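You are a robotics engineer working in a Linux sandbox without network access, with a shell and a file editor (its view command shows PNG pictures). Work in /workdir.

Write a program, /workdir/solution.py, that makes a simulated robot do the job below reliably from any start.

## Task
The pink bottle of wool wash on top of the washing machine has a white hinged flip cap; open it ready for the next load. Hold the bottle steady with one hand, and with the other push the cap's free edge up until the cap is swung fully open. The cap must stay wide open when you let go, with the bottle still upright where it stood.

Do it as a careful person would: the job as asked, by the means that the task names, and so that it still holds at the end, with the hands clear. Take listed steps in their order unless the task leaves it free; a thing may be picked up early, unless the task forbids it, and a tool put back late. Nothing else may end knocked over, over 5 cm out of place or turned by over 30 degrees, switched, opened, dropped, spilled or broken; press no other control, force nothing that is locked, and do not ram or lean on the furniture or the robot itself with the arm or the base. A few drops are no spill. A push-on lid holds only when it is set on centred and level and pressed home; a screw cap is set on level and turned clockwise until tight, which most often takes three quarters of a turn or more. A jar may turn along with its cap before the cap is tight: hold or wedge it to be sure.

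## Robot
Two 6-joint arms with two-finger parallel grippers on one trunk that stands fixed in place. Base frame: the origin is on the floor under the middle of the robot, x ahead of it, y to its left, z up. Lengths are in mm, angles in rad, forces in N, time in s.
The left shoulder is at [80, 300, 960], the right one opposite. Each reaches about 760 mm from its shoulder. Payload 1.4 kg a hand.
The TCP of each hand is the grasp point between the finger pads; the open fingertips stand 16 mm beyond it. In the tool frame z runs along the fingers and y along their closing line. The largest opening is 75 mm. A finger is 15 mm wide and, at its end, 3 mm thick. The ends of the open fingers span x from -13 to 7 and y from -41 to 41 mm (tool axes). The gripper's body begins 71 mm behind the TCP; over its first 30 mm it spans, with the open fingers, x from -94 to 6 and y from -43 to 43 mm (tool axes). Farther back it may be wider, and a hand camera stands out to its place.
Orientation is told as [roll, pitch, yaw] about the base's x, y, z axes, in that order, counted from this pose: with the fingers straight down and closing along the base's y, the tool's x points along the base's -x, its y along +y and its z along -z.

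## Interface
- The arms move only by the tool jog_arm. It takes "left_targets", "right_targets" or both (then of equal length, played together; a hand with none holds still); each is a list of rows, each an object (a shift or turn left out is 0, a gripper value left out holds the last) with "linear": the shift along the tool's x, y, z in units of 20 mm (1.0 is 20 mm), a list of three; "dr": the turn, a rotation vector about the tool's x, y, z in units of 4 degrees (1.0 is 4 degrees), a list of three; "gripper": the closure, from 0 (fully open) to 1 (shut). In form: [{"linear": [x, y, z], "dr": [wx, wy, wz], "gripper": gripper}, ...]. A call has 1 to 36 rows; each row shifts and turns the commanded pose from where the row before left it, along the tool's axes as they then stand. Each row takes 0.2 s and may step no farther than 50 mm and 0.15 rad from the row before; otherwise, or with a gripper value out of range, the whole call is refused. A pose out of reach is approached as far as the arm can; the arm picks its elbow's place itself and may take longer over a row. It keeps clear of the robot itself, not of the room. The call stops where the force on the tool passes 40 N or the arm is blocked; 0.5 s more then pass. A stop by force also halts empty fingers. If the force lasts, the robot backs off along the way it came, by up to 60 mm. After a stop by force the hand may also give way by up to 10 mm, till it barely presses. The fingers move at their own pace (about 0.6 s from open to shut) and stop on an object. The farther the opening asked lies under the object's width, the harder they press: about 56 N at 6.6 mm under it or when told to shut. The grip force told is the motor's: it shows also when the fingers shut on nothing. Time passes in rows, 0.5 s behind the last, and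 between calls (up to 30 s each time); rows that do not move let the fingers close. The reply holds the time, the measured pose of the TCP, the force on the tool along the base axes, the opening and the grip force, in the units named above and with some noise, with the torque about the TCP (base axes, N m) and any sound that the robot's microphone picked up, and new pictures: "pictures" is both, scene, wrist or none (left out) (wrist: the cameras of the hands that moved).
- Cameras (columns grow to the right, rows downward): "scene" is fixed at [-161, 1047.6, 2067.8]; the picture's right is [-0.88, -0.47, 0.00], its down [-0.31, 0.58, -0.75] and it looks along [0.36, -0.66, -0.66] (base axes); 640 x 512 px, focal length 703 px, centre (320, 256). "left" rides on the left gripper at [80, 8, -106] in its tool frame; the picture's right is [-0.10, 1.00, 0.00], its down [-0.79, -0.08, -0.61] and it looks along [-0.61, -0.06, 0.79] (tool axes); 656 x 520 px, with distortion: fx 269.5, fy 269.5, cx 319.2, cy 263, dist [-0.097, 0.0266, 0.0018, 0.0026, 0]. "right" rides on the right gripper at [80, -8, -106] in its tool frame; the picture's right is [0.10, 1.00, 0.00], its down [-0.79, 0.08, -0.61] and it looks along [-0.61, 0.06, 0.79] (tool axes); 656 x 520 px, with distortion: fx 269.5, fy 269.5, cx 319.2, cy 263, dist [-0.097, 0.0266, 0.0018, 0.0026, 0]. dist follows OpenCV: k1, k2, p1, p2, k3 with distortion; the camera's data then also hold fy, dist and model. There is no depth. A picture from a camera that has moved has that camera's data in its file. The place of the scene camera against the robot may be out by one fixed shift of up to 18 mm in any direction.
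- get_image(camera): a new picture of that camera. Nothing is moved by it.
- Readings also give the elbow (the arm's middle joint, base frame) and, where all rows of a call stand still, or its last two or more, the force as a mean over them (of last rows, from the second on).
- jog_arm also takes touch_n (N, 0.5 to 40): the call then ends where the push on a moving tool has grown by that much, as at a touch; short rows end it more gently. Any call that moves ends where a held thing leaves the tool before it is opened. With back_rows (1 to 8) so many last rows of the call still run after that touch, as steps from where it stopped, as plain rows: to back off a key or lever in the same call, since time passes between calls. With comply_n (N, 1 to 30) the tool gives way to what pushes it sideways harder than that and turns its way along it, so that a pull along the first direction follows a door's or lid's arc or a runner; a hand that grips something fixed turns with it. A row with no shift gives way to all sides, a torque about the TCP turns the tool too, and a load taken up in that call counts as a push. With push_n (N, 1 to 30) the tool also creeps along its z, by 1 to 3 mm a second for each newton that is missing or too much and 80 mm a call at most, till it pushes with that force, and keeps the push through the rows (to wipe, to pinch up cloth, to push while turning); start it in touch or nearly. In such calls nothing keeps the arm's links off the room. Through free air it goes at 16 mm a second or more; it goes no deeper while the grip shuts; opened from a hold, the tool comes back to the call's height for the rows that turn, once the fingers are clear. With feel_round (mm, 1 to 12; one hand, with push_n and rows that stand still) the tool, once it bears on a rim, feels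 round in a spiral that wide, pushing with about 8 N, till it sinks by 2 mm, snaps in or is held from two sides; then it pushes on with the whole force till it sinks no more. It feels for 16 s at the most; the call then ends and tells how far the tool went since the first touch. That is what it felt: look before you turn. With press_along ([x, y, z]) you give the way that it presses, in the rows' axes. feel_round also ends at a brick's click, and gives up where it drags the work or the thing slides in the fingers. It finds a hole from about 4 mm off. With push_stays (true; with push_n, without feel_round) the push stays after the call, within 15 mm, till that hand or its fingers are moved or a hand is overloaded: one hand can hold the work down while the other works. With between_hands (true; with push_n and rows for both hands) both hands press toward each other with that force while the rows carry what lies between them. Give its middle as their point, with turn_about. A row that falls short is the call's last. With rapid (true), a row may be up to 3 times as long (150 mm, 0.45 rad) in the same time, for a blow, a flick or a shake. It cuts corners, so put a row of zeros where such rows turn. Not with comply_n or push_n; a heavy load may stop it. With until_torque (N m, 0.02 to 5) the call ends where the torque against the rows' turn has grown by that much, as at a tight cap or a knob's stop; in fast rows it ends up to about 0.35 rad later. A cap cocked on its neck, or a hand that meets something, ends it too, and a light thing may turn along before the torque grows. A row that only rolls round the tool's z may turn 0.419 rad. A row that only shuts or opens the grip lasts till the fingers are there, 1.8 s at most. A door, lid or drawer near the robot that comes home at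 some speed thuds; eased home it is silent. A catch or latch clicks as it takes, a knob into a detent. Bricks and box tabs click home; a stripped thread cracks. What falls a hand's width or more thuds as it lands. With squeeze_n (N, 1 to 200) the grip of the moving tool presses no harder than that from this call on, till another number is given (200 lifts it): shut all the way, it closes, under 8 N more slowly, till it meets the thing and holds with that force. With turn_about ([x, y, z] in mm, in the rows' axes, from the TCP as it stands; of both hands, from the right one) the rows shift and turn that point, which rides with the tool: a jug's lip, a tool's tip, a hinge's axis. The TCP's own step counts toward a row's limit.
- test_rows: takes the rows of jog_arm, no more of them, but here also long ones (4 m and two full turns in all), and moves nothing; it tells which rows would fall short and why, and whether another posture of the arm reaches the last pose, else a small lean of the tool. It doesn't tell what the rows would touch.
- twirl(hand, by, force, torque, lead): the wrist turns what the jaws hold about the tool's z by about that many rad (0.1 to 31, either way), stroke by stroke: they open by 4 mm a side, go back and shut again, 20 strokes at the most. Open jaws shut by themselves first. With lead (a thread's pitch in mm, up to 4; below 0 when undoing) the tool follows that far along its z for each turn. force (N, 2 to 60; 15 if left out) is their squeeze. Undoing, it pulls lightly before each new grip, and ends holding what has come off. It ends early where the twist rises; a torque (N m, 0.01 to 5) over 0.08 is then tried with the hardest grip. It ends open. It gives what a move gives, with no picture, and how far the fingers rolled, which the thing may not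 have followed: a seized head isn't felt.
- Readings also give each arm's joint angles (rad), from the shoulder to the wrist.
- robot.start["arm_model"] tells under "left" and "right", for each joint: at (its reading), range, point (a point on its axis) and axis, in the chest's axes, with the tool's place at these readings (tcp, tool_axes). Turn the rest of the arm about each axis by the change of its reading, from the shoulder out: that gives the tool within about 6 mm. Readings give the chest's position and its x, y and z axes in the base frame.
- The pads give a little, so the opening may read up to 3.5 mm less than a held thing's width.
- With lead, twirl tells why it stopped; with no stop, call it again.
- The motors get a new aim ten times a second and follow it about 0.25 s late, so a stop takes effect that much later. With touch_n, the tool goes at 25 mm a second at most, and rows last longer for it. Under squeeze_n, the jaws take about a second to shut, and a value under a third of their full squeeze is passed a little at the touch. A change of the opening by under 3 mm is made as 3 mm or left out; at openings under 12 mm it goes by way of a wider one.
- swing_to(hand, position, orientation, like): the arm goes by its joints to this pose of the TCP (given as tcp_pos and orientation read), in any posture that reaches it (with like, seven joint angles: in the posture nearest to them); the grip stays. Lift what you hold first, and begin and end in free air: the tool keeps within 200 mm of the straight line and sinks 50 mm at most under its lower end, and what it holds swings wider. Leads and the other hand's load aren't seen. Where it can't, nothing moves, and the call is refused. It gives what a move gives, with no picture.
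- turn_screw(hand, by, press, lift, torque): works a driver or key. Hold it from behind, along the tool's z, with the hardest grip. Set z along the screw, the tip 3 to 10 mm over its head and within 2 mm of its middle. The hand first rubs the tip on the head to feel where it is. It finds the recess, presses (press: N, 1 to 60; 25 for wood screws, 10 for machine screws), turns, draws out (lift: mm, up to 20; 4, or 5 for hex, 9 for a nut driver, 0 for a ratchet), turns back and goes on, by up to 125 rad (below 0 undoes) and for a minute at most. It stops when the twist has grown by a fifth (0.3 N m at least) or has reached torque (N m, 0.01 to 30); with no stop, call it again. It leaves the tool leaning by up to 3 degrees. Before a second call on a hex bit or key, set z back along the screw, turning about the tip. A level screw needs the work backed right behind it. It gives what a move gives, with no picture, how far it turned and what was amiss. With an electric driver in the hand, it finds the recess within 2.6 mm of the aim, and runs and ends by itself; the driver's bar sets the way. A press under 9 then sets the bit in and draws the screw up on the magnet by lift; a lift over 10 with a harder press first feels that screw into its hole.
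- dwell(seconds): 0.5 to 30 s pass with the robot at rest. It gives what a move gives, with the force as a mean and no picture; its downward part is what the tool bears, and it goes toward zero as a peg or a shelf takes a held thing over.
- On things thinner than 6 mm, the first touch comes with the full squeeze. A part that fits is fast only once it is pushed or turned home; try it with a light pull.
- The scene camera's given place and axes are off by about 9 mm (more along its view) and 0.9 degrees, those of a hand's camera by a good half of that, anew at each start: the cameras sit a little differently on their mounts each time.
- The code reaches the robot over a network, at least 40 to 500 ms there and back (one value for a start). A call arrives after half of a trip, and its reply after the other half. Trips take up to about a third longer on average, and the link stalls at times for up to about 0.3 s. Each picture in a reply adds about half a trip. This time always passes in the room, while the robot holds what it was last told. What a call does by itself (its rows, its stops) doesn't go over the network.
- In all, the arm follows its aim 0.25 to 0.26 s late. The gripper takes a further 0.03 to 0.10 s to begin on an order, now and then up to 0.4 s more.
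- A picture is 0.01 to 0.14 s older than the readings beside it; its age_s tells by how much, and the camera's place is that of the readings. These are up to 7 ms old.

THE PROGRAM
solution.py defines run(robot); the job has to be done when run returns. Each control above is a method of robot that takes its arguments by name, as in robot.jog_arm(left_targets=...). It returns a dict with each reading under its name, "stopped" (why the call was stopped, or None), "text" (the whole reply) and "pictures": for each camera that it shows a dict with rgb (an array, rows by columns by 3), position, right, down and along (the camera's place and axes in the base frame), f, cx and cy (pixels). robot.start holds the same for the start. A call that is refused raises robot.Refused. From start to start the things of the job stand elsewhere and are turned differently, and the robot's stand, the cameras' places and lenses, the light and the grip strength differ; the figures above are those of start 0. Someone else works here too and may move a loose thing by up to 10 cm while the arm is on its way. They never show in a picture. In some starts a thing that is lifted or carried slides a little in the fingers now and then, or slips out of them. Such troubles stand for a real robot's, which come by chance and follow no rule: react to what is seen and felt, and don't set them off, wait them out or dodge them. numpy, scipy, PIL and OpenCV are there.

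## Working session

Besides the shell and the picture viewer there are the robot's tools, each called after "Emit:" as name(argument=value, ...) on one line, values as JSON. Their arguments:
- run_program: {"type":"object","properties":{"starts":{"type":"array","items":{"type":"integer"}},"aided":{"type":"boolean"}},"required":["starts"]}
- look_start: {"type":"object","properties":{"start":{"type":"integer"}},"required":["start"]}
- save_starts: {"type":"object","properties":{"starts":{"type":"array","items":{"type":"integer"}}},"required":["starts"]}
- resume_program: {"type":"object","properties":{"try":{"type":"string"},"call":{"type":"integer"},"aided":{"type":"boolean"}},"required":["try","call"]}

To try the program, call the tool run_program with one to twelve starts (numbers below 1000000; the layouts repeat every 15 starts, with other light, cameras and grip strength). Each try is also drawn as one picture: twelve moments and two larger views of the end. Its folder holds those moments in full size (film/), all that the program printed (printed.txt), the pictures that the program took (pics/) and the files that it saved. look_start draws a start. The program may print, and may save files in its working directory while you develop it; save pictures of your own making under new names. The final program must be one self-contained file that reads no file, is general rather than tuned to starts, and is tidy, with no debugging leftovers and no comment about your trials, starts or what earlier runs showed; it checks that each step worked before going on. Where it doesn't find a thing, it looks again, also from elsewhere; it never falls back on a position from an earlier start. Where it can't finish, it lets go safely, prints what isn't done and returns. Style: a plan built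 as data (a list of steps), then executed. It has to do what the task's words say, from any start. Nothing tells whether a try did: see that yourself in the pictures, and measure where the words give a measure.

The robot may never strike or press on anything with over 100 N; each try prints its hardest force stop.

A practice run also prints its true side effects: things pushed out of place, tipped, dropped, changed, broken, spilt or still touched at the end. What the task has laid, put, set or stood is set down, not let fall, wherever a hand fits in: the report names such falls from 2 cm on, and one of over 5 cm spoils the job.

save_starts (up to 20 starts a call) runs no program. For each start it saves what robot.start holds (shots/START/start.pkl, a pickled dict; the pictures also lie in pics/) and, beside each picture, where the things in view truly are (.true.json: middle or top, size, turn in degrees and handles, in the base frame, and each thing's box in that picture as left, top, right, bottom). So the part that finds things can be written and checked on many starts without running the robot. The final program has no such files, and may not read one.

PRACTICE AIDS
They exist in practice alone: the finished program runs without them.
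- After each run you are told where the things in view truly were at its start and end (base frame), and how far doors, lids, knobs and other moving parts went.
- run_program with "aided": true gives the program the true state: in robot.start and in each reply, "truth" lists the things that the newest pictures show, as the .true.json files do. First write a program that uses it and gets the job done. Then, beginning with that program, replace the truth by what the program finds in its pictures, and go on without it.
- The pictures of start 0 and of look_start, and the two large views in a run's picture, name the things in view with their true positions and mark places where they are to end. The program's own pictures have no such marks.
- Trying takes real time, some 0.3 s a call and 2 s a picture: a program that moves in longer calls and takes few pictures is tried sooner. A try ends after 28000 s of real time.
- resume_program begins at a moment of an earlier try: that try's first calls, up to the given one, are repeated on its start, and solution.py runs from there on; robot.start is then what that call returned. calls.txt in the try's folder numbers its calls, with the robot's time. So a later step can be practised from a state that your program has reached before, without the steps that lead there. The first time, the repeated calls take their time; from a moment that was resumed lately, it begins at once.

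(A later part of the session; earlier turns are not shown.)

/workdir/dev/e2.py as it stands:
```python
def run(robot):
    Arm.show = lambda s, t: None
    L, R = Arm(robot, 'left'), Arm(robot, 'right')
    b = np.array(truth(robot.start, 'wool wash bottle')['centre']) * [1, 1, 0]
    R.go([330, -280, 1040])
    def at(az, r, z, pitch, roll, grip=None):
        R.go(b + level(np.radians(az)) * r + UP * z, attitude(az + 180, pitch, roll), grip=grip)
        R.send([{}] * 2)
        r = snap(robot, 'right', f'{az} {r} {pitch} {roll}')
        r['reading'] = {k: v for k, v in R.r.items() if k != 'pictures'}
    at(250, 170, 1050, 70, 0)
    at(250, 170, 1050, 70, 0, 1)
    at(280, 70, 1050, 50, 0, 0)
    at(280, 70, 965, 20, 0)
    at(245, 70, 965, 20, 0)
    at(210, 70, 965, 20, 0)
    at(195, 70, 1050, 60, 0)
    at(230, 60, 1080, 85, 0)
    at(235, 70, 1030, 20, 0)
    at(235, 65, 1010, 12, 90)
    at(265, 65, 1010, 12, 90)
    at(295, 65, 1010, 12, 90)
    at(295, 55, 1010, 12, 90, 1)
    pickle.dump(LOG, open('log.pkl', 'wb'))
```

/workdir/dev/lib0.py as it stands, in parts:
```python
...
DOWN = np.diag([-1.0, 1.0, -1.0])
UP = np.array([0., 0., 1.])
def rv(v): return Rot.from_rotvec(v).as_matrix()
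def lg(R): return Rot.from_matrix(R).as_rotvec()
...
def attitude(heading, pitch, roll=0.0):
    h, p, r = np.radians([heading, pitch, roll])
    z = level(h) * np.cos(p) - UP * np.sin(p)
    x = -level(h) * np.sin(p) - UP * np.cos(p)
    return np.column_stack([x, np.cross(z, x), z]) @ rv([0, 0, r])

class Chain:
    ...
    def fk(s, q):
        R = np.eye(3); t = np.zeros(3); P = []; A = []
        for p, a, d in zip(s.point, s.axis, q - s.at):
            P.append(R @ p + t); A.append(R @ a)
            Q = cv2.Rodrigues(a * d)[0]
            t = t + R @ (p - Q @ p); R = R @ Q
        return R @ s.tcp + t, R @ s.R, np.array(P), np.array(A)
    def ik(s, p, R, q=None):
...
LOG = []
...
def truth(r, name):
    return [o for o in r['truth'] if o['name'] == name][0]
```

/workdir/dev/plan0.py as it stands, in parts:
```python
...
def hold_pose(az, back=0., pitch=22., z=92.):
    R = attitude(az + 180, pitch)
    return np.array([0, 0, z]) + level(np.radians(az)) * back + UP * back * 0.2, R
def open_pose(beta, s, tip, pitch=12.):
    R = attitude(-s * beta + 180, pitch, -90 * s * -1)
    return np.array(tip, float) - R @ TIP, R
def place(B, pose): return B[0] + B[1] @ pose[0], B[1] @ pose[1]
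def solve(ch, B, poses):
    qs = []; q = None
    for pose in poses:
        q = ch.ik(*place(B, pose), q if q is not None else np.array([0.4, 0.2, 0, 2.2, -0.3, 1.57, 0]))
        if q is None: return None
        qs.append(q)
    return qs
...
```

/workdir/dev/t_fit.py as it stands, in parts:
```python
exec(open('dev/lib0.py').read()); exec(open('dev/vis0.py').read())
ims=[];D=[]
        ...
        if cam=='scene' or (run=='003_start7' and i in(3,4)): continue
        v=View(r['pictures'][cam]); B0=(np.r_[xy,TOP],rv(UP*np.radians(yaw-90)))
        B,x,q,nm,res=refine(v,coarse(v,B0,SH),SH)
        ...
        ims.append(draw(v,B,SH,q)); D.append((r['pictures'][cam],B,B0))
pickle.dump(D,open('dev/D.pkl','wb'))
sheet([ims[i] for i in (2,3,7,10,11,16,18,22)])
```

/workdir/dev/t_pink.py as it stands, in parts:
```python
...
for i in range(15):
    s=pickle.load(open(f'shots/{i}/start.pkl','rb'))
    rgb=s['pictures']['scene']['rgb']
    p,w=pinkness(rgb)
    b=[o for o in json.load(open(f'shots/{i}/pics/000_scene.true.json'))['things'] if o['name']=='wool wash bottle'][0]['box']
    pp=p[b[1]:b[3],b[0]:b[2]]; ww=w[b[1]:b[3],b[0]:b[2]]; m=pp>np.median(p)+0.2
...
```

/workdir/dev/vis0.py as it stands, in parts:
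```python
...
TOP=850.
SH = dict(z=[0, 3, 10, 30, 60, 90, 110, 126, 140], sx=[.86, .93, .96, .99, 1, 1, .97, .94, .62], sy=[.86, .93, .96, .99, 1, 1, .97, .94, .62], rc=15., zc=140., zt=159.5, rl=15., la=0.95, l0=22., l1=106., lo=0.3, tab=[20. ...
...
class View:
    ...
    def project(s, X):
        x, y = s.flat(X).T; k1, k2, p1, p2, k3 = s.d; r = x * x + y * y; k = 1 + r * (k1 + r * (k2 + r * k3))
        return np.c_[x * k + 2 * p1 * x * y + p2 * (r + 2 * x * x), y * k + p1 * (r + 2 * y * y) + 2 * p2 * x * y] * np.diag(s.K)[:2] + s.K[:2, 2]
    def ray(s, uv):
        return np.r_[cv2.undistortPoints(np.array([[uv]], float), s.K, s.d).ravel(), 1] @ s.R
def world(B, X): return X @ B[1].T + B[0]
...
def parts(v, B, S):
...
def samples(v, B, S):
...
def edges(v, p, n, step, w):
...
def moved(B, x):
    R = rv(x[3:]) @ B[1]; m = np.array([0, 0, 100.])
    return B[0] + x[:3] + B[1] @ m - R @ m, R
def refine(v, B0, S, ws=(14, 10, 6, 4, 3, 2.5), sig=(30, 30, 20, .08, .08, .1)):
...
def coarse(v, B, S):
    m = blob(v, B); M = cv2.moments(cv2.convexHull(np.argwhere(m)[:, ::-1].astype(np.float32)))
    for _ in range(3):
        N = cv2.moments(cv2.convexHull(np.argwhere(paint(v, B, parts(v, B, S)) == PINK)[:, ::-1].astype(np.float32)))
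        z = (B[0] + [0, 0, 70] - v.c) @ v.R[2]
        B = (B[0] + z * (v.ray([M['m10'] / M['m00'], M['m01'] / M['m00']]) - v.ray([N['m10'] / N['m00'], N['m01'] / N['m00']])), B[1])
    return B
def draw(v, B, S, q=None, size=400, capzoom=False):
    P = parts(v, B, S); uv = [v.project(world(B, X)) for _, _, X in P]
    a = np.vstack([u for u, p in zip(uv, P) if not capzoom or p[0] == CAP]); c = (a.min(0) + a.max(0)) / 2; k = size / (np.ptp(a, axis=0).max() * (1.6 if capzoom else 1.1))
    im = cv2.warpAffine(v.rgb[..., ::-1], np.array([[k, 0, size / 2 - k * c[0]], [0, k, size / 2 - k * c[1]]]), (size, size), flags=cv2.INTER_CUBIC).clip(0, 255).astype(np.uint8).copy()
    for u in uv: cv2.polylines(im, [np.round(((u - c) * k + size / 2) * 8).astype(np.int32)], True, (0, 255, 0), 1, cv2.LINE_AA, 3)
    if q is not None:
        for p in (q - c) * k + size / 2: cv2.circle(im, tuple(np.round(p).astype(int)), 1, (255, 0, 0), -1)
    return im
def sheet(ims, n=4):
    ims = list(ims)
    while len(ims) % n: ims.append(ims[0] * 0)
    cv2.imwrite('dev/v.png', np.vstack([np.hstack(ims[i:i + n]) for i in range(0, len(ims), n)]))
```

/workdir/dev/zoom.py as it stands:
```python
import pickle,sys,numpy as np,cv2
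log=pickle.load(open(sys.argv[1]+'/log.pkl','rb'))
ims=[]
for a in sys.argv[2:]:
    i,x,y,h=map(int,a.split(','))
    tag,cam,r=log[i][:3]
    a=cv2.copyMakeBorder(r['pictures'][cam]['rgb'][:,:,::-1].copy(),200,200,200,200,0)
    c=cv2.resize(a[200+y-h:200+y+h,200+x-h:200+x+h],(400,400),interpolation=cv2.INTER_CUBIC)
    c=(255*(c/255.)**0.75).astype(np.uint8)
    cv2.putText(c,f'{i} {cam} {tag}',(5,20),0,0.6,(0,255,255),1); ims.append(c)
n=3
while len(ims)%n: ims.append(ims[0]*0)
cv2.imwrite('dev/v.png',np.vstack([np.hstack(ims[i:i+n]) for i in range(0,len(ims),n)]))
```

View /workdir/dev/v.png

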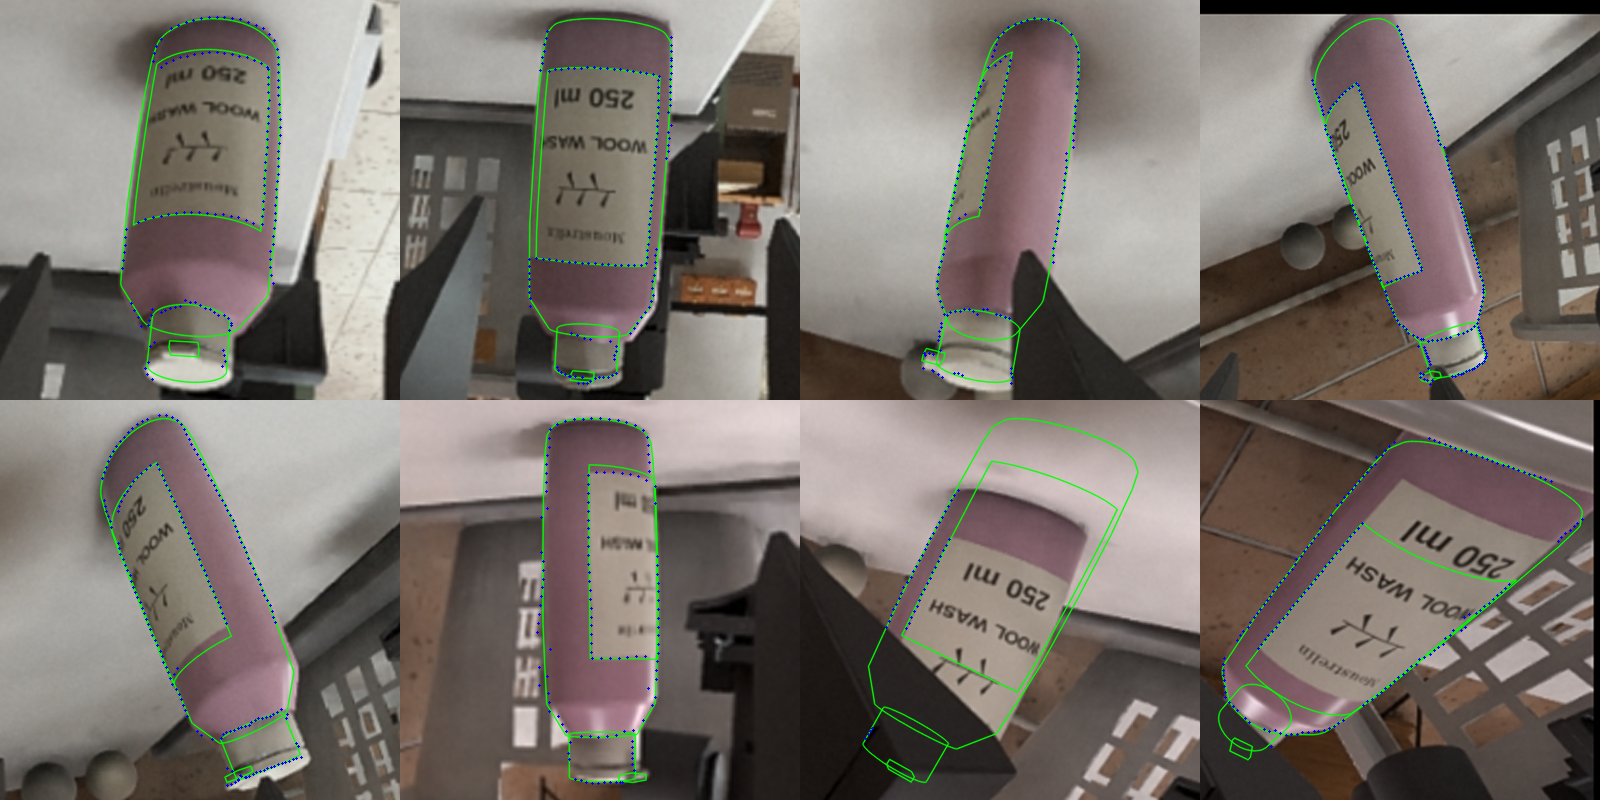

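```bash
cd /workdir; cat > dev/t_shape.py <<'E'
exec(open('dev/lib0.py').read()); exec(open('dev/vis0.py').read())
import json,copy
D=pickle.load(open('dev/D.pkl','rb'))
D=[[View(p),B,B0,np.array([40,40,40,.1,.1,.1])] for i,(p,B,B0) in enumerate(D) if i not in (1,14,17,18,21,22)]
for i in range(15):
    if i==3: continue
    s=pickle.load(open(f'shots/{i}/start.pkl','rb'))
    b=[o for o in json.load(open(f'shots/{i}/pics/000_scene.true.json'))['things'] if o['name']=='wool wash bottle'][0]
    v=View(s['pictures']['scene']); B0=(np.r_[b['centre'][:2],TOP],rv(UP*np.radians(b['yaw']-90)))
    D.append([v,coarse(v,B0,SH),B0,np.array([15,15,15,.025,.025,.025])])
S0=copy.deepcopy(SH); S0['la']=1.03; S0['l0']=24
def mk(y):
    S=copy.deepcopy(S0)
    S['sx']=np.array(S0['sx'])+y[0:9]/30; S['sy']=S['sx'].copy(); S['sy'][-1]+=y[9]/30
    S['z'][-2]+=y[10]; S['z'][-1]+=y[11]; S['zc']+=y[11]
    S['rc']+=y[12]; S['rl']+=y[12]; S['zt']+=y[13]; S['la']+=y[14]/30; S['l0']+=y[15]; S['l1']+=y[16]; S['lo']+=y[17]; S['ex']+=y[18]/10
    S['tab']=np.array(S0['tab'])+y[19:23]; S['sy']=S['sy']*(1+y[23]/30)
    return S
def sd(uv,q):
    a=uv; d=np.roll(uv,-1,0)-a; L=(d*d).sum(1)+1e-12
    w=q[:,None]-a[None]; t=((w*d).sum(2)/L).clip(0,1); e=w-t[...,None]*d; dist=np.linalg.norm(e,axis=2); j=dist.argmin(1); r=np.arange(len(q))
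    return dist[r,j]*np.sign(w[r,j,0]*d[j,1]-w[r,j,1]*d[j,0])*np.sign(cv2.contourArea(uv.astype(np.float32),True))
def res(v,B,S,q,nm):
    r=np.zeros(len(q))
    for c,name,X in parts(v,B,S):
        k=nm==name
        if k.any(): r[k]=sd(v.project(world(B,X)),q[k])
    return r
y=np.zeros(24)
for it in range(9):
    S=mk(y); H=np.eye(24)/9.; g=y/9.; tot=[]; keep=[]
    for d in D:
        v,B,B0,sig=d
        if it<3 and sig[0]>20: B=refine(v,B,S,(12,8,5,3))[0]
        X,p,n,st,nm=samples(v,B,S); e,ok=edges(v,p,n,st,4 if it<4 else 2.5); q=(p+n*e[:,None])[ok]; nm=nm[ok]
        r=res(v,B,S,q,nm); w=1/(1+(r/(1.5 if it<3 else .6))**2)
        h=np.array([.05,.05,.05,1e-3,1e-3,1e-3])
        Jx=np.array([(res(v,moved(B,np.eye(6)[k]*h),S,q,nm)-r)/h[k] for k in range(6)]).T
        Jy=np.array([(res(v,B,mk(y+np.eye(24)[k]*.03),q,nm)-r)/.03 for k in range(24)]).T
        bad=(np.abs(Jy).max(1)>8)|(np.abs(Jx*h).max(1)>.5); w[bad]=0
        m=np.array([0,0,100.]); x0=np.r_[world(B,m)-world(B0,m),lg(B[1]@B0[1].T)]
        A=Jx.T@(Jx*w[:,None])+np.diag(1/sig**2); C=Jx.T@(Jy*w[:,None]); b=Jx.T@(w*r)+x0/sig**2
        H+=Jy.T@(Jy*w[:,None])-C.T@np.linalg.solve(A,C); g+=Jy.T@(w*r)-C.T@np.linalg.solve(A,b)
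        keep.append((B,A,C,b,q,x0)); tot.append(np.median(abs(r)))
    dy=-np.linalg.solve(H,g); y+=dy
    for d,(B,A,C,b,q,x0) in zip(D,keep): d[1]=moved(B,-np.linalg.solve(A,b+C@dy))
    print(it,np.mean(tot).round(3),np.abs(dy).max().round(2))
S=mk(y); print({k:np.round(v,3).tolist() for k,v in S.items()}); print(np.round(tot,2))
print(np.mean([k[5][:3]@d[0].R[2] for k,d in zip(keep[-14:],D[-14:])]))
pickle.dump(S,open('dev/S.pkl','wb'))
sheet([draw(D[i][0],D[i][1],S,keep[i][4],size=330,capzoom=z) for z in (False,True) for i in (1,7,9,19,22)],5)
E
time python3 dev/t_shape.py
```

```text
0 0.509 2.12
1 0.268 0.62
2 0.251 0.27
3 0.253 0.26
4 0.232 0.16
5 0.228 0.28
6 0.226 0.19
7 0.227 0.17
8 0.23 0.11
{'z': [0.0, 3.0, 10.0, 30.0, 60.0, 90.0, 110.0, 123.677, 138.17], 'sx': [0.864, 0.877, 0.897, 0.947, 0.976, 0.952, 0.952, 0.945, 0.666], 'sy': [0.873, 0.885, 0.905, 0.956, 0.985, 0.962, 0.962, 0.954, 0.659], 'rc': 15.783, 'zc': 138.17, 'zt': 158.59, 'rl': 15.783, 'la': 1.039, 'l0': 24.102, 'l1': 103.74, 'lo': 0.865, 'tab': [19.869, 6.298, 156.859, 158.407], 'ex': 2.016}
[0.2  0.18 0.35 0.23 0.2  0.32 0.32 0.28 0.2  0.24 0.28 0.26 0.24 0.19
 0.17 0.18 0.22 0.16 0.25 0.21 0.23 0.14 0.22 0.26 0.34 0.19 0.46 0.18
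 0.15 0.18 0.29 0.25 0.21 0.14 0.25 0.2  0.24 0.26 0.14]
2.8434854072708124
real	0m36.021s
user	0m35.243s
sys	0m0.928s
```

View /workdir/dev/v.png

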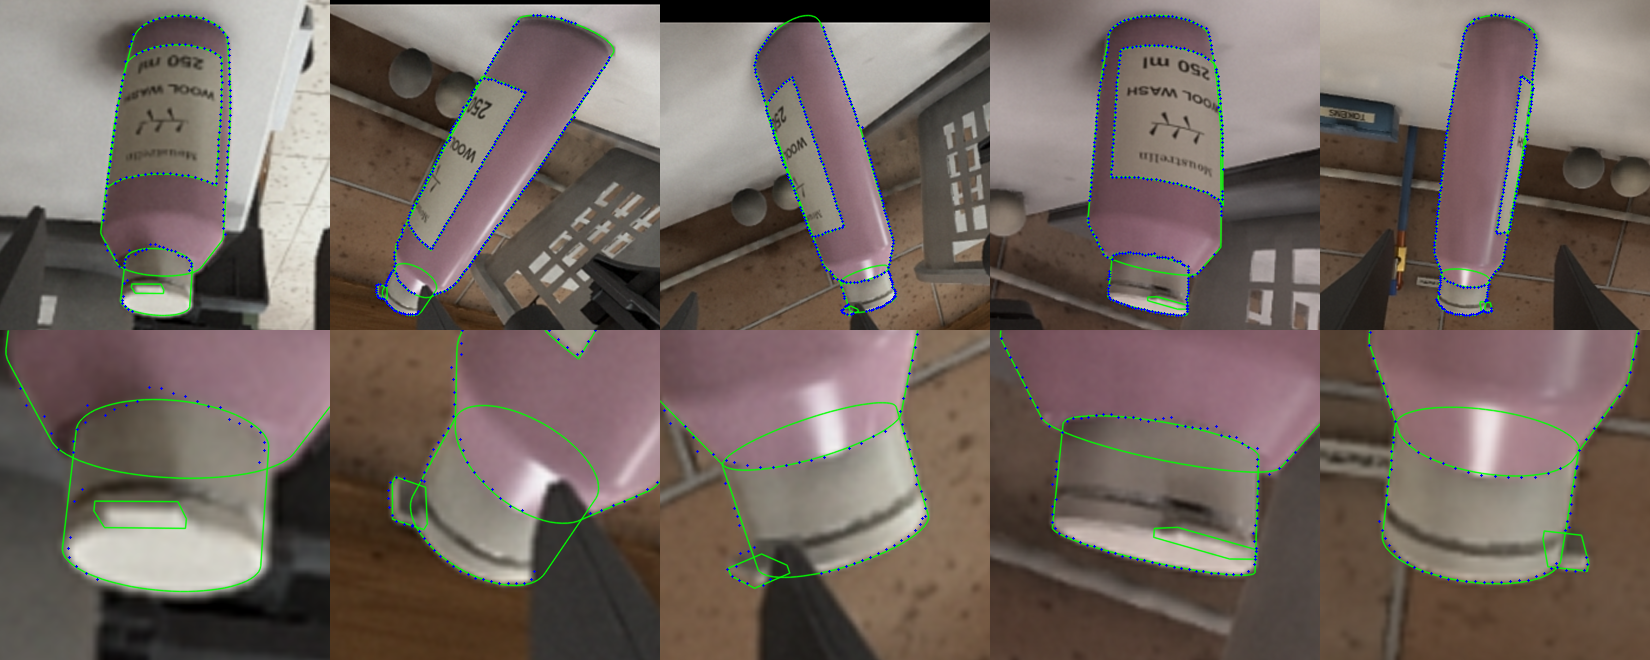

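```bash
cd /workdir; cat > dev/t_tip.py <<'E'
exec(open('dev/lib0.py').read()); exec(open('dev/vis0.py').read())
def tip(bright, uv, h=24):
    x,y=np.round(uv).astype(int)
    c=cv2.resize(bright[y-h:y+h+16,x-h:x+h],None,fx=4,fy=4,interpolation=cv2.INTER_CUBIC)
    lo=np.percentile(c[-40:],10); th=lo+0.4*(np.median(c)-lo)
    for _ in range(2):
        n,l,st,_c=cv2.connectedComponentsWithStats((c<th).astype(np.uint8))
        k=1+np.argmax(np.bincount(l[-1],minlength=n)[1:]); pts=np.argwhere(l==k); top=pts[:,0].min()
        u=pts[pts[:,0]<top+8,1].mean()
        th=(np.median(c[top+16:top+32][l[top+16:top+32]==k])+c[max(0,top-16),int(u)])/2
    return np.array([x-h+(u+.5)/4-.5,y-h+top/4-.5])
ims=[];out=[]
def one(pics,p,R,name,closed=None):
    vs=[View(q) for q in pics]; v=vs[0]
    br=np.max([w.lum/w.white for w in vs],0)
    X=np.array([[4,-38.5,14],[4,38.5,14.]])@R.T+p
    try: uv=np.array([tip(br,u) for u in v.project(X)])
    except Exception as e: return
    r=np.array([v.ray(u) for u in uv])@R; c=R.T@(v.c-p)
    t=np.linalg.lstsq(np.c_[-r[0],r[1]],[0,77,0],rcond=None)
    T=c+(r[0]*t[0][0]+r[1]*t[0][1])/2
    if t[1][0]<4: out.append(T)
    if closed is not None or t[1][0]<4: print(name,T.round(1),np.sqrt(t[1]).round(1),end=' | ')
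    if closed is not None:
        w=View(closed); e=v.project((p+R@T)[None])[0]; print('closed',(tip(w.lum/w.white,e)-e).round(1))
        for u in uv:
            x,y=np.round(u).astype(int); c=cv2.cvtColor(cv2.resize((br[y-15:y+25,x-20:x+20]*200).clip(0,255).astype(np.uint8),None,fx=6,fy=6),cv2.COLOR_GRAY2BGR); cv2.circle(c,(int((u[0]-x+20.5)*6),int((u[1]-y+15.5)*6)),2,(0,0,255),-1); ims.append(c)
for i in range(15):
    s=pickle.load(open(f'shots/{i}/start.pkl','rb'))
    for k in ('left','right'):
        one([s['pictures'][k]],np.array(s[k+'_tcp_pos']),Rot.from_euler('xyz',s[k+'_orientation']).as_matrix()@DOWN,f'{i}{k[0]}')
print('\n',np.median(out,0),np.std(out,0))
for i in (11,12):
    s=pickle.load(open(f'shots/{i}/start.pkl','rb')); k='right'; L=[l[2]['pictures'][k] for l in pickle.load(open(f'runs/004_start{i}/log.pkl','rb'))]
    for sel in ([0],[0,2,3,6,7]):
        one([s['pictures'][k]]+[L[j] for j in sel],np.array(s[k+'_tcp_pos']),Rot.from_euler('xyz',s[k+'_orientation']).as_matrix()@DOWN,f'{i}{k}',L[1])
sheet(ims)
E
python3 dev/t_tip.py 2>&1 | grep -v -i warn
```

```text
  return _methods._mean(a, axis=axis, dtype=dtype,
  ret = ret.dtype.type(ret / rcount)
0r [21.2 -0.6  5.7] [1.] | 2r [ 6.5  1.8 20.5] [0.2] | 3r [13.2 -0.5  8.9] [0.7] | 5r [ 2.8 -5.7 30.2] [1.4] | 8r [11.1 -7.7 15.5] [0.9] | 9r [ 1.  -1.8  7.4] [0.8] | 12l [ 6.4  1.4 10.4] [0.7] | 14r [13.   2.6  7.2] [0.9] | 
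 [ 8.76481829 -0.55602264  9.63151568] [6.13347344 3.41721891 7.88533339]
11right [ 4.2 -0.6 21.1] [0.9] | closed [-0.2 -1.2]
11right [ 4.2 -0.6 21. ] [0.9] | closed [-0.2 -1.2]
12right [10.6  1.3 14.2] [0.4] | closed [ 0.1 -0.1]
12right [10.6  1.3 14.2] [0.4] | closed [ 0.  -0.1]
```

View /workdir/dev/v.png

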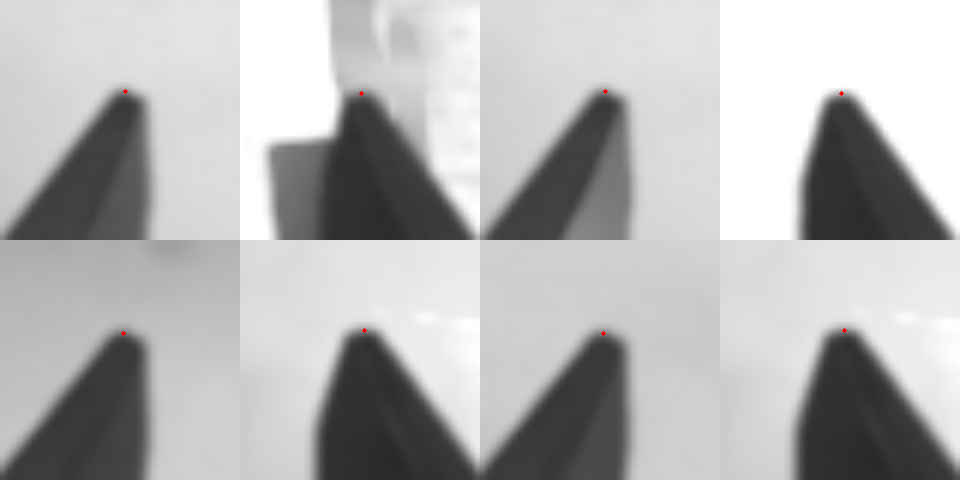

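```bash
cd /workdir; cat > dev/hand0.py <<'E'
SH = dict(z=[-0.6, 30, 60, 90, 124.3, 139], sx=[.875, .96, .992, .97, .96, .672], sy=[.875, .96, .992, .97, .96, .672], rc=16., zc=139., zt=159.6, rl=16., la=1.04, l0=23.7, l1=104.2, lo=0.85, tab=[20.5, 6., 157.3, 159.5], ex=2.0)
CORNER = np.array([6.5, 0, 13.5])
def tip(bright, uv, h=24):
    x,y=np.round(uv).astype(int)
    c=cv2.resize(bright[y-h:y+h+16,x-h:x+h],None,fx=4,fy=4,interpolation=cv2.INTER_CUBIC)
    lo=np.percentile(c[-40:],10); th=lo+0.4*(np.median(c)-lo)
    for _ in range(2):
        n,l,st,_c=cv2.connectedComponentsWithStats((c<th).astype(np.uint8))
        k=1+np.argmax(np.bincount(l[-1],minlength=n)[1:]); pts=np.argwhere(l==k); top=pts[:,0].min()
        u=pts[pts[:,0]<top+8,1].mean()
        th=(np.median(c[top+16:top+32][l[top+16:top+32]==k])+c[max(0,top-16),int(u)])/2
    return np.array([x-h+(u+.5)/4-.5,y-h+top/4-.5])
CALLS = []
def save():
    pickle.dump(CALLS, open('calls.pkl', 'wb')); pickle.dump(LOG, open('log.pkl', 'wb'))
class Hand:
    r = None
    def __init__(s, robot, side):
        s.robot = robot; s.side = side; Hand.r = robot.start; s.shift = np.zeros(3); s.views = []
        if 'arm_model' in robot.start: s.ch = Chain(robot.start['arm_model'][side], np.array(robot.start['chest position']))
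    def get(s, k): return np.array(Hand.r[f'{s.side}_{k}'])
    def pose(s): return s.get('tcp_pos'), Rot.from_euler('xyz', s.get('orientation')).as_matrix() @ DOWN
    def rows(s, poses, step=30., turn=0.12):
        rows = []; p, R = s.pose()
        for p1, R1 in poses:
            w = lg(R.T @ R1); n = int(max(1, np.ceil(np.linalg.norm(p1 - p) / step), np.ceil(np.linalg.norm(w) / turn)))
            d = (p1 - p) / n
            for i in range(n):
                rows.append({'linear': (R.T @ d / 20).tolist(), 'dr': (np.degrees(w / n) / 4).tolist()})
                R = R @ rv(w / n)
            p = p1
        return rows
    def send(s, rows, tag='', **k):
        for i in range(0, len(rows), 36):
            Hand.r = s.robot.jog_arm(**{s.side + '_targets': rows[i:i + 36]}, **k)
            CALLS.append((s.side, tag, rows[i:i + 36], k, Hand.r))
            if Hand.r['stopped']: print('STOP', s.side, tag, Hand.r['stopped'])
    def go(s, pose, step=30., **k): s.send(s.rows([pose], step), **k)
    def err(s, pose):
        p, R = s.pose(); return pose[0] - p, np.degrees(lg(pose[1] @ R.T))
    def settle(s, pose, step=30., tol=0.8, n=6):
        for i in range(n):
            s.go(pose, step); e, w = s.err(pose)
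            if np.linalg.norm(e) < tol and np.linalg.norm(w) < 1.5: break
        print(' settle', s.side, i + 1, e.round(1), w.round(1))
    def travel(s, pose):
        q0 = s.get('joint angles'); q1 = s.ch.ik(*pose, np.array([0.4, 0.2, 0, 2.2, -0.3, 1.57, 0]))
        s.send(s.rows([s.ch.fk(q)[:2] for q in np.linspace(q0, q1, int(np.abs(q1 - q0).max() / 0.07) + 2)[1:]], 45, 0.14))
    def view(s, tag=''):
        r = s.robot.get_image(camera=s.side); r['reading'] = Hand.r; r['shift'] = s.shift; LOG.append((tag, s.side, r))
        v = View(r['pictures'][s.side]); v.c = v.c + s.pose()[1] @ s.shift; v.r = r
        if s.get('opening') > 74: s.views.append(v)
        return v
    def calibrate(s):
        v = s.view('cal'); p, R = s.pose(); br = np.max([w.lum / w.white for w in s.views], 0)
        uv = [tip(br, u) for u in v.project((CORNER + [[0, -39, 0], [0, 39, 0]]) @ R.T + p)]
        r = np.array([v.ray(u) for u in uv]) @ R; t = np.linalg.lstsq(np.c_[-r[0], r[1]], [0, 78, 0], rcond=None)
        s.shift = s.shift + CORNER - (R.T @ (v.c - p) + t[0] @ r / 2); print('shift', s.side, s.shift.round(1), np.sqrt(t[1]).round(1))
    def sight(s, B, tag='', far=False):
        v = s.view(tag)
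        N, x, q, nm, res = refine(v, coarse(v, B, SH) if far else B, SH)
        v.r['B'] = N; p, R = s.pose()
        print(f"{Hand.r['clock']:.1f}", s.side, tag, 'tip', (N[1].T @ (p + R @ CORNER - N[0])).round(1), 'dB', x[:3].round(1), np.degrees(x[3:]).round(1), len(q), np.median(abs(res)).round(2), state(v.r))
        return N
def state(r):
    try:
        b = truth(r, 'wool wash bottle'); return b['centre'], b['yaw'], b['tilt'], 'CAP', truth(r, 'wool wash flip cap')['now']
    except Exception: return '?'
E
cat > dev/e3.py <<'E'
def run(robot):
    try: job(robot)
    finally: save()
def job(robot):
    L, R = Hand(robot, 'left'), Hand(robot, 'right')
    t = truth(robot.start, 'wool wash bottle'); B = (np.r_[t['centre'][:2], TOP], rv(UP * np.radians(t['yaw'] - 90)))
    H, O, az, beta, s = R, L, 100, 10, -1
    for h, g in ((L, 1), (R, -1)):
        h.go((np.array([290, g * 250, 1000.]), DOWN))
        h.travel((np.array([330, g * 170, 1060.]), attitude(-g * 20, 75)))
        h.calibrate()
    p, Rr = place(B, hold_pose(az, 70, 18)); H.travel((p + UP * 25, Rr))
    BH = H.sight(B, 'pre', True)
    H.settle(place(BH, hold_pose(az, 55, 18)), tol=1.5); BH = H.sight(BH, 'pre2')
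    H.settle(place(BH, hold_pose(az, 0, 18)), 12); BH = H.sight(BH, 'at')
    H.settle(place(BH, hold_pose(az, 0, 18)), 12)
    H.send([{'gripper': 1.0}, {}, {}], squeeze_n=30)
    print('grip', H.get('opening'), H.get('gripper_force'), H.get('ft_force'))
    BH = H.sight(BH, 'held')
    for i in range(3):
        p, Rr = H.pose(); H.go((p - UP * 5, Rr), tag='press'); print('press', H.pose()[0], H.get('ft_force'), H.get('wrist_torque'))
    BH = H.sight(BH, 'pressed')
    O.send([{'gripper': 1.0}])
    O.travel(place(B, open_pose(beta, s, [60, 0, 155]))); BO = O.sight(B, 'pre', True)
    O.settle(place(BO, open_pose(beta, s, [30, 0, 149])), 12); BO = O.sight(BO, 'near')
    O.settle(place(BO, open_pose(beta, s, [22, 0, 149])), 12); BO = O.sight(BO, 'near')
    for i in range(4):
        p, Rr = O.pose(); O.go((p - BO[1][:, 0] * 2.5, Rr), tag='in'); print('in', O.pose()[0], O.get('ft_force')); BO = O.sight(BO, 'in')
    H.sight(BH, 'touch')
    for i in range(10):
        p, Rr = O.pose(); O.go((p + UP * 5, Rr), tag='up'); print('up', O.pose()[0], O.get('ft_force'), H.pose()[0], H.get('ft_force'), [l for l in Hand.r['text'].split('\n') if 'sound' in l or 'click' in l]); BO = O.sight(BO, 'up')
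        if state(LOG[-1][2])[-1] != '?' and state(LOG[-1][2])[-1] > 35: break
    H.sight(BH, 'end')
E
cat dev/lib0.py dev/plan0.py dev/vis0.py dev/hand0.py dev/e3.py > solution.py
```

```text
(no output)
```

Emit:
run_program(starts=[7], aided=true)

```text
start 7: the program ran to its end; ended at 59 s after 72 calls; force stops 0; side effects: wool wash is still touched; picture: runs/005_start7/film.png
truly, at the start (base frame, mm): wool wash bottle middle [491.0, -84.0, 927.0], turned -180.0 degrees; wool wash flip cap middle [491.0, -84.0, 1007.0], turned to -0.0 degrees (shut 0.0, open 130.0); detergent tablet middle [430.0, -270.0, 858.0], turned 80.0 degrees; detergent tablet middle [510.0, -260.0, 858.0], turned 105.0 degrees; tumble dryer start button middle [324.0, 345.0, 760.0], slid to -0.0 (shut 0.0, open 2.0); washing machine start button middle [344.0, -295.0, 760.0], slid to -0.0 (shut 0.0, open 2.0); washing machine power button middle [344.0, -190.0, 760.0], slid to -0.0 (shut 0.0, open 2.0); tumble dryer power button middle [324.0, 450.0, 760.0], slid to -0.0 (shut 0.0, open 2.0); washing machine soap drawer middle [427.0, 146.0, 770.0], slid to 0.0 (shut 0.0, open 200.0); laundry token middle [620.0, -270.0, 852.0], turned 120.0 degrees; washing machine program dial middle [336.0, -35.0, 776.0], turned to 0.0 degrees (shut 0.0, open 315.0); tumble dryer program dial middle [316.0, 605.0, 776.0], turned to 0.0 degrees (shut 0.0, open 315.0); token tin lid middle [748.0, -250.0, 888.0], turned to -0.0 degrees (shut 0.0, open 100.0); token tin middle [750.0, -250.0, 867.0], turned -95.0 degrees; laundry basket middle [580.0, 600.0, 985.0], turned -90.0 degrees
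truly, at the end (base frame, mm): wool wash bottle middle [496.0, -88.0, 927.0], turned 179.0 degrees; wool wash flip cap middle [495.0, -88.0, 1008.0], turned to -0.0 degrees (shut 0.0, open 130.0); detergent tablet middle [510.0, -260.0, 858.0], turned 105.0 degrees; detergent tablet middle [430.0, -270.0, 858.0], turned 80.0 degrees; laundry token middle [620.0, -270.0, 852.0], turned 120.0 degrees; washing machine power button middle [344.0, -190.0, 760.0], slid to -0.0 (shut 0.0, open 2.0); washing machine soap drawer middle [427.0, 146.0, 770.0], slid to 0.0 (shut 0.0, open 200.0); token tin lid middle [748.0, -250.0, 888.0], turned to -0.0 degrees (shut 0.0, open 100.0); token tin middle [750.0, -250.0, 867.0], turned -95.0 degrees; washing machine start button middle [344.0, -295.0, 760.0], slid to -0.0 (shut 0.0, open 2.0); wool dryer ball middle [820.0, 95.0, 882.0], turned 90.0 degrees; washer water valve middle [863.0, -200.0, 1122.0], turned to 90.0 degrees (shut 0.0, open 90.0); wool dryer ball middle [820.0, 180.0, 882.0], turned 90.0 degrees
truly, parts that move: wool wash flip cap turns from 0 (shut) to 130 (open) degrees: -0 at the start, -0 to -0 on the way, -0 at the end; tumble dryer start button slides from 0 (shut) to 2 (open) mm: -0 at the start, -0 to -0 on the way, -0 at the end; washing machine start button slides from 0 (shut) to 2 (open) mm: -0 at the start, -0 to -0 on the way, -0 at the end; washing machine power button slides from 0 (shut) to 2 (open) mm: -0 at the start, -0 to -0 on the way, -0 at the end; tumble dryer power button slides from 0 (shut) to 2 (open) mm: -0 at the start, -0 to -0 on the way, -0 at the end; washing machine soap drawer slides from 0 (shut) to 200 (open) mm: 0 at the start, 0 to 0 on the way, 0 at the end;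 washing machine program dial turns from 0 (shut) to 315 (open) degrees: 0 at the start, 0 to 0 on the way, 0 at the end; tumble dryer program dial turns from 0 (shut) to 315 (open) degrees: 0 at the start, 0 to 0 on the way, 0 at the end

47.7 left in tip [ 20.9  -0.2 149.5] dB [-0.2  0.1 -0.3] [-0.1  0.  -0.1] 241 0.35 ([496.0, -88.0, 927.0], 179.0, 0, 'CAP', -0.0)
47.7 right touch tip [  2.5 -13.4  83. ] dB [ 1.3 -4.4 -0.4] [-0.1 -0.  -1.3] 233 0.21 ([496.0, -88.0, 927.0], 179.0, 0, 'CAP', -0.0)
up [516.8 -75.3 995.3] [4.4 1.2 0.4] [498.7 -86.4 946.5] [-1.4  0.2  3.2] []
49.0 left up tip [ 20.5  -0.4 150.7] dB [-0.   0.3  0.3] [-0.1 -0.1 -0. ] 235 0.32 ([496.0, -88.0, 927.0], 179.0, 0, 'CAP', -0.0)
up [517.3 -76.2 997.1] [ 5.   0.8 -0.7] [498.7 -86.4 946.5] [-0.7 -0.5  5.1] []
50.1 left up tip [ 19.5  -1.  152.7] dB [-0.   0.  -0.1] [-0.1 -0.1  0.1] 228 0.33 ([496.0, -88.0, 927.0], 179.0, 0, 'CAP', -0.0)
up [517.5 -76.5 997.6] [-2.3  2.6 -1.4] [498.7 -86.3 946.5] [-1.4 -0.1  5.1] []
51.1 left up tip [ 19.1  -1.3 153.4] dB [-0.   0.2 -0.3] [ 0.1  0.  -0. ] 228 0.31 ([496.0, -88.0, 927.0], 179.0, 0, 'CAP', -0.0)
up [517.4 -76.7 999.4] [-1.2  2.3 -2.6] [498.7 -86.3 946.5] [-1.2 -0.3  4.3] []
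52.1 left up tip [ 19.1  -0.8 155. ] dB [ 0.3 -0.1  0.1] [ 0.1  0.1 -0. ] 225 0.31 ([496.0, -88.0, 927.0], 179.0, 0, 'CAP', -0.0)
up [517.3 -76.8 999.8] [ 0.7  2.5 -2.5] [498.7 -86.3 946.5] [-0.3 -0.6  4. ] []
53.1 left up tip [ 18.5  -1.1 155.3] dB [-0.2  0.4  0.1] [-0.1 -0.2 -0. ] 221 0.33 ([496.0, -88.0, 927.0], 179.0, 0, 'CAP', -0.0)
up [ 517.6  -76.8 1000.8] [-0.5  1.7 -2.9] [498.7 -86.3 946.5] [-0.6  0.6  2.9] []
54.2 left up tip [ 18.3  -1.6 156.6] dB [-0.1  0.2 -0.3] [-0.1 -0.1  0.1] 217 0.32 ([496.0, -88.0, 927.0], 179.0, 0, 'CAP', -0.0)
up [ 517.3  -76.7 1002.6] [ 0.1  1.  -3.8] [498.7 -86.3 946.5] [-1.  -0.7  3.4] []
55.2 left up tip [ 18.3  -1.5 158.3] dB [-0.2  0.2  0. ] [ 0.   0.  -0.1] 211 0.28 ([496.0, -88.0, 927.0], 179.0, 0, 'CAP', -0.0)
up [ 517.1  -77.3 1006.9] [ 1.   1.2 -3.7] [498.7 -86.2 946.6] [-0.8 -0.6  4.9] []
56.2 left up tip [ 18.   -1.7 162.7] dB [ 0.2 -0.1 -0.1] [ 0.1 -0.4  0.2] 208 0.3 ([496.0, -88.0, 927.0], 179.0, 0, 'CAP', 0.0)
up [ 517.1  -77.5 1013.5] [ 2.5  1.1 -3.4] [498.8 -86.1 946.8] [-1.3 -0.2  3.7] []
57.2 left up tip [ 17.6  -1.9 169.1] dB [0.4 0.6 0.2] [ 0.2 -0.2  0.2] 212 0.27 ([496.0, -88.0, 927.0], 179.0, 1, 'CAP', 0.0)
up [ 509.5  -81.7 1024.1] [-5.5  2.9 -2.7] [498.8 -86.  946.8] [-0.1  0.5  4.1] []
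58.2 left up tip [ 14.5   6.2 180.6] dB [ 0.4 -0.7 -0.4] [0.2 0.2 0.4] 201 0.29 ([496.0, -88.0, 927.0], 179.0, 1, 'CAP', -0.0)
58.2 right end tip [  2.4 -13.1  82.7] dB [ 1.6 -4.   0.1] [-0.  -0.4 -1.3] 226 0.21 ([496.0, -88.0, 927.0], 179.0, 1, 'CAP', -0.0)
```

```bash
cd /workdir; head -28 runs/005_start7/printed.txt; python3 dev/zoom.py runs/005_start7 4,320,260,160 13,320,215,45 14,320,330,70 19,320,215,45 22,320,215,45 24,320,215,45
```

```text
shift left [-17.4   0.6  18.4] [2.5]
shift right [-2.   2.9 -1.3] [0.5]
12.6 right pre tip [-13.2  56.  116.3] dB [ 4.2 -1.9 -1.7] [ 3.9  1.1 -1.4] 271 0.16 ([491.0, -84.0, 927.0], -180.0, 0, 'CAP', -0.0)
 settle right 4 [-0.3 -0.4  0.8] [-0.  -0.2  0.2]
16.1 right pre2 tip [-5.8 43.1 91.2] dB [-0.1 -1.7  0.3] [-0.1  0.1 -0.3] 289 0.17 ([491.0, -84.0, 927.0], -180.0, 0, 'CAP', -0.0)
 settle right 2 [ 0.6  0.2 -0. ] [-0.2  0.1  0.2]
18.6 right at tip [ 4.1 -9.  80.9] dB [ 1.2 -2.4  0.7] [-0.1  0.6 -0.2] 350 0.34 ([491.0, -84.0, 927.0], -180.0, 0, 'CAP', -0.0)
 settle right 6 [-1.8 -0.4 -1.7] [-0.1  0.2  0. ]
grip 43.8 28.3 [ 1.   0.  -0.6]
25.9 right held tip [  2.5 -12.8  83. ] dB [-0.9  0.9  0.2] [ 0.2 -0.2 -0.1] 241 0.23 ([491.0, -84.0, 927.0], -180.0, 0, 'CAP', -0.0)
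press [494.8 -83.6 947. ] [0.8 0.9 2. ] [-0.05  0.11  0.11]
press [496.  -83.3 946.5] [-0.8 -0.3  3.7] [-0.06  0.19 -0.03]
press [497.9 -82.8 946.7] [-1.8 -0.4  4.4] [-0.06  0.06  0.03]
28.5 right pressed tip [  1.6 -13.9  82.9] dB [ 2.5  1.2 -0.1] [ 0.2 -0.2  0.4] 234 0.2 ([494.0, -83.0, 927.0], -180.0, 0, 'CAP', -0.0)
35.3 left pre tip [ 78.9  28.  169.7] dB [ 13.6 -29.7  -9.4] [ 1.3 -1.1 -0.2] 179 0.27 ([494.0, -83.0, 927.0], -180.0, 0, 'CAP', -0.0)
 settle left 3 [-0.5 -0.1  0.5] [-0.  -0.1 -0.2]
38.6 left near tip [ 34.9   1.6 147.2] dB [-3.1 -3.1  1.7] [ 0.1  0.1 -0.4] 262 0.29 ([494.0, -83.0, 927.0], -180.0, 0, 'CAP', -0.0)
 settle left 6 [-1.3 -0.2 -0.4] [ 0.   0.1 -0.1]
43.5 left near tip [ 27.5   3.8 149.5] dB [-0.1 -3.6  0.3] [ 0.  -0.2 -0.9] 240 0.34 ([495.0, -86.0, 927.0], 179.0, 0, 'CAP', -0.0)
in [513.1 -68.4 993.1] [1.2 3.7 1. ]
44.5 left in tip [ 27.1   3.4 149.3] dB [-0.  -0.8  0.1] [-0.1 -0.1 -0.2] 241 0.32 ([495.0, -87.0, 927.0], 179.0, 0, 'CAP', -0.0)
in [513.4 -69.8 992.9] [-7.8  5.7  0.2]
45.5 left in tip [ 26.8   3.8 149.2] dB [ 0.4 -1.1 -0.2] [ 0.1  0.3 -0.3] 239 0.33 ([496.0, -88.0, 927.0], 179.0, 0, 'CAP', -0.0)
in [516.  -73.9 994.4] [4.  1.5 0. ]
46.7 left in tip [ 22.4   0.9 149.8] dB [0.2 0.3 0.8] [-0.  -0.  -0.1] 240 0.34 ([496.0, -88.0, 927.0], 179.0, 0, 'CAP', -0.0)
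in [516.8 -75.3 993.8] [-4.1  4.1  0.5]
47.7 left in tip [ 20.9  -0.2 149.5] dB [-0.2  0.1 -0.3] [-0.1  0.  -0.1] 241 0.35 ([496.0, -88.0, 927.0], 179.0, 0, 'CAP', -0.0)
47.7 right touch tip [  2.5 -13.4  83. ] dB [ 1.3 -4.4 -0.4] [-0.1 -0.  -1.3] 233 0.21 ([496.0, -88.0, 927.0], 179.0, 0, 'CAP', -0.0)
```

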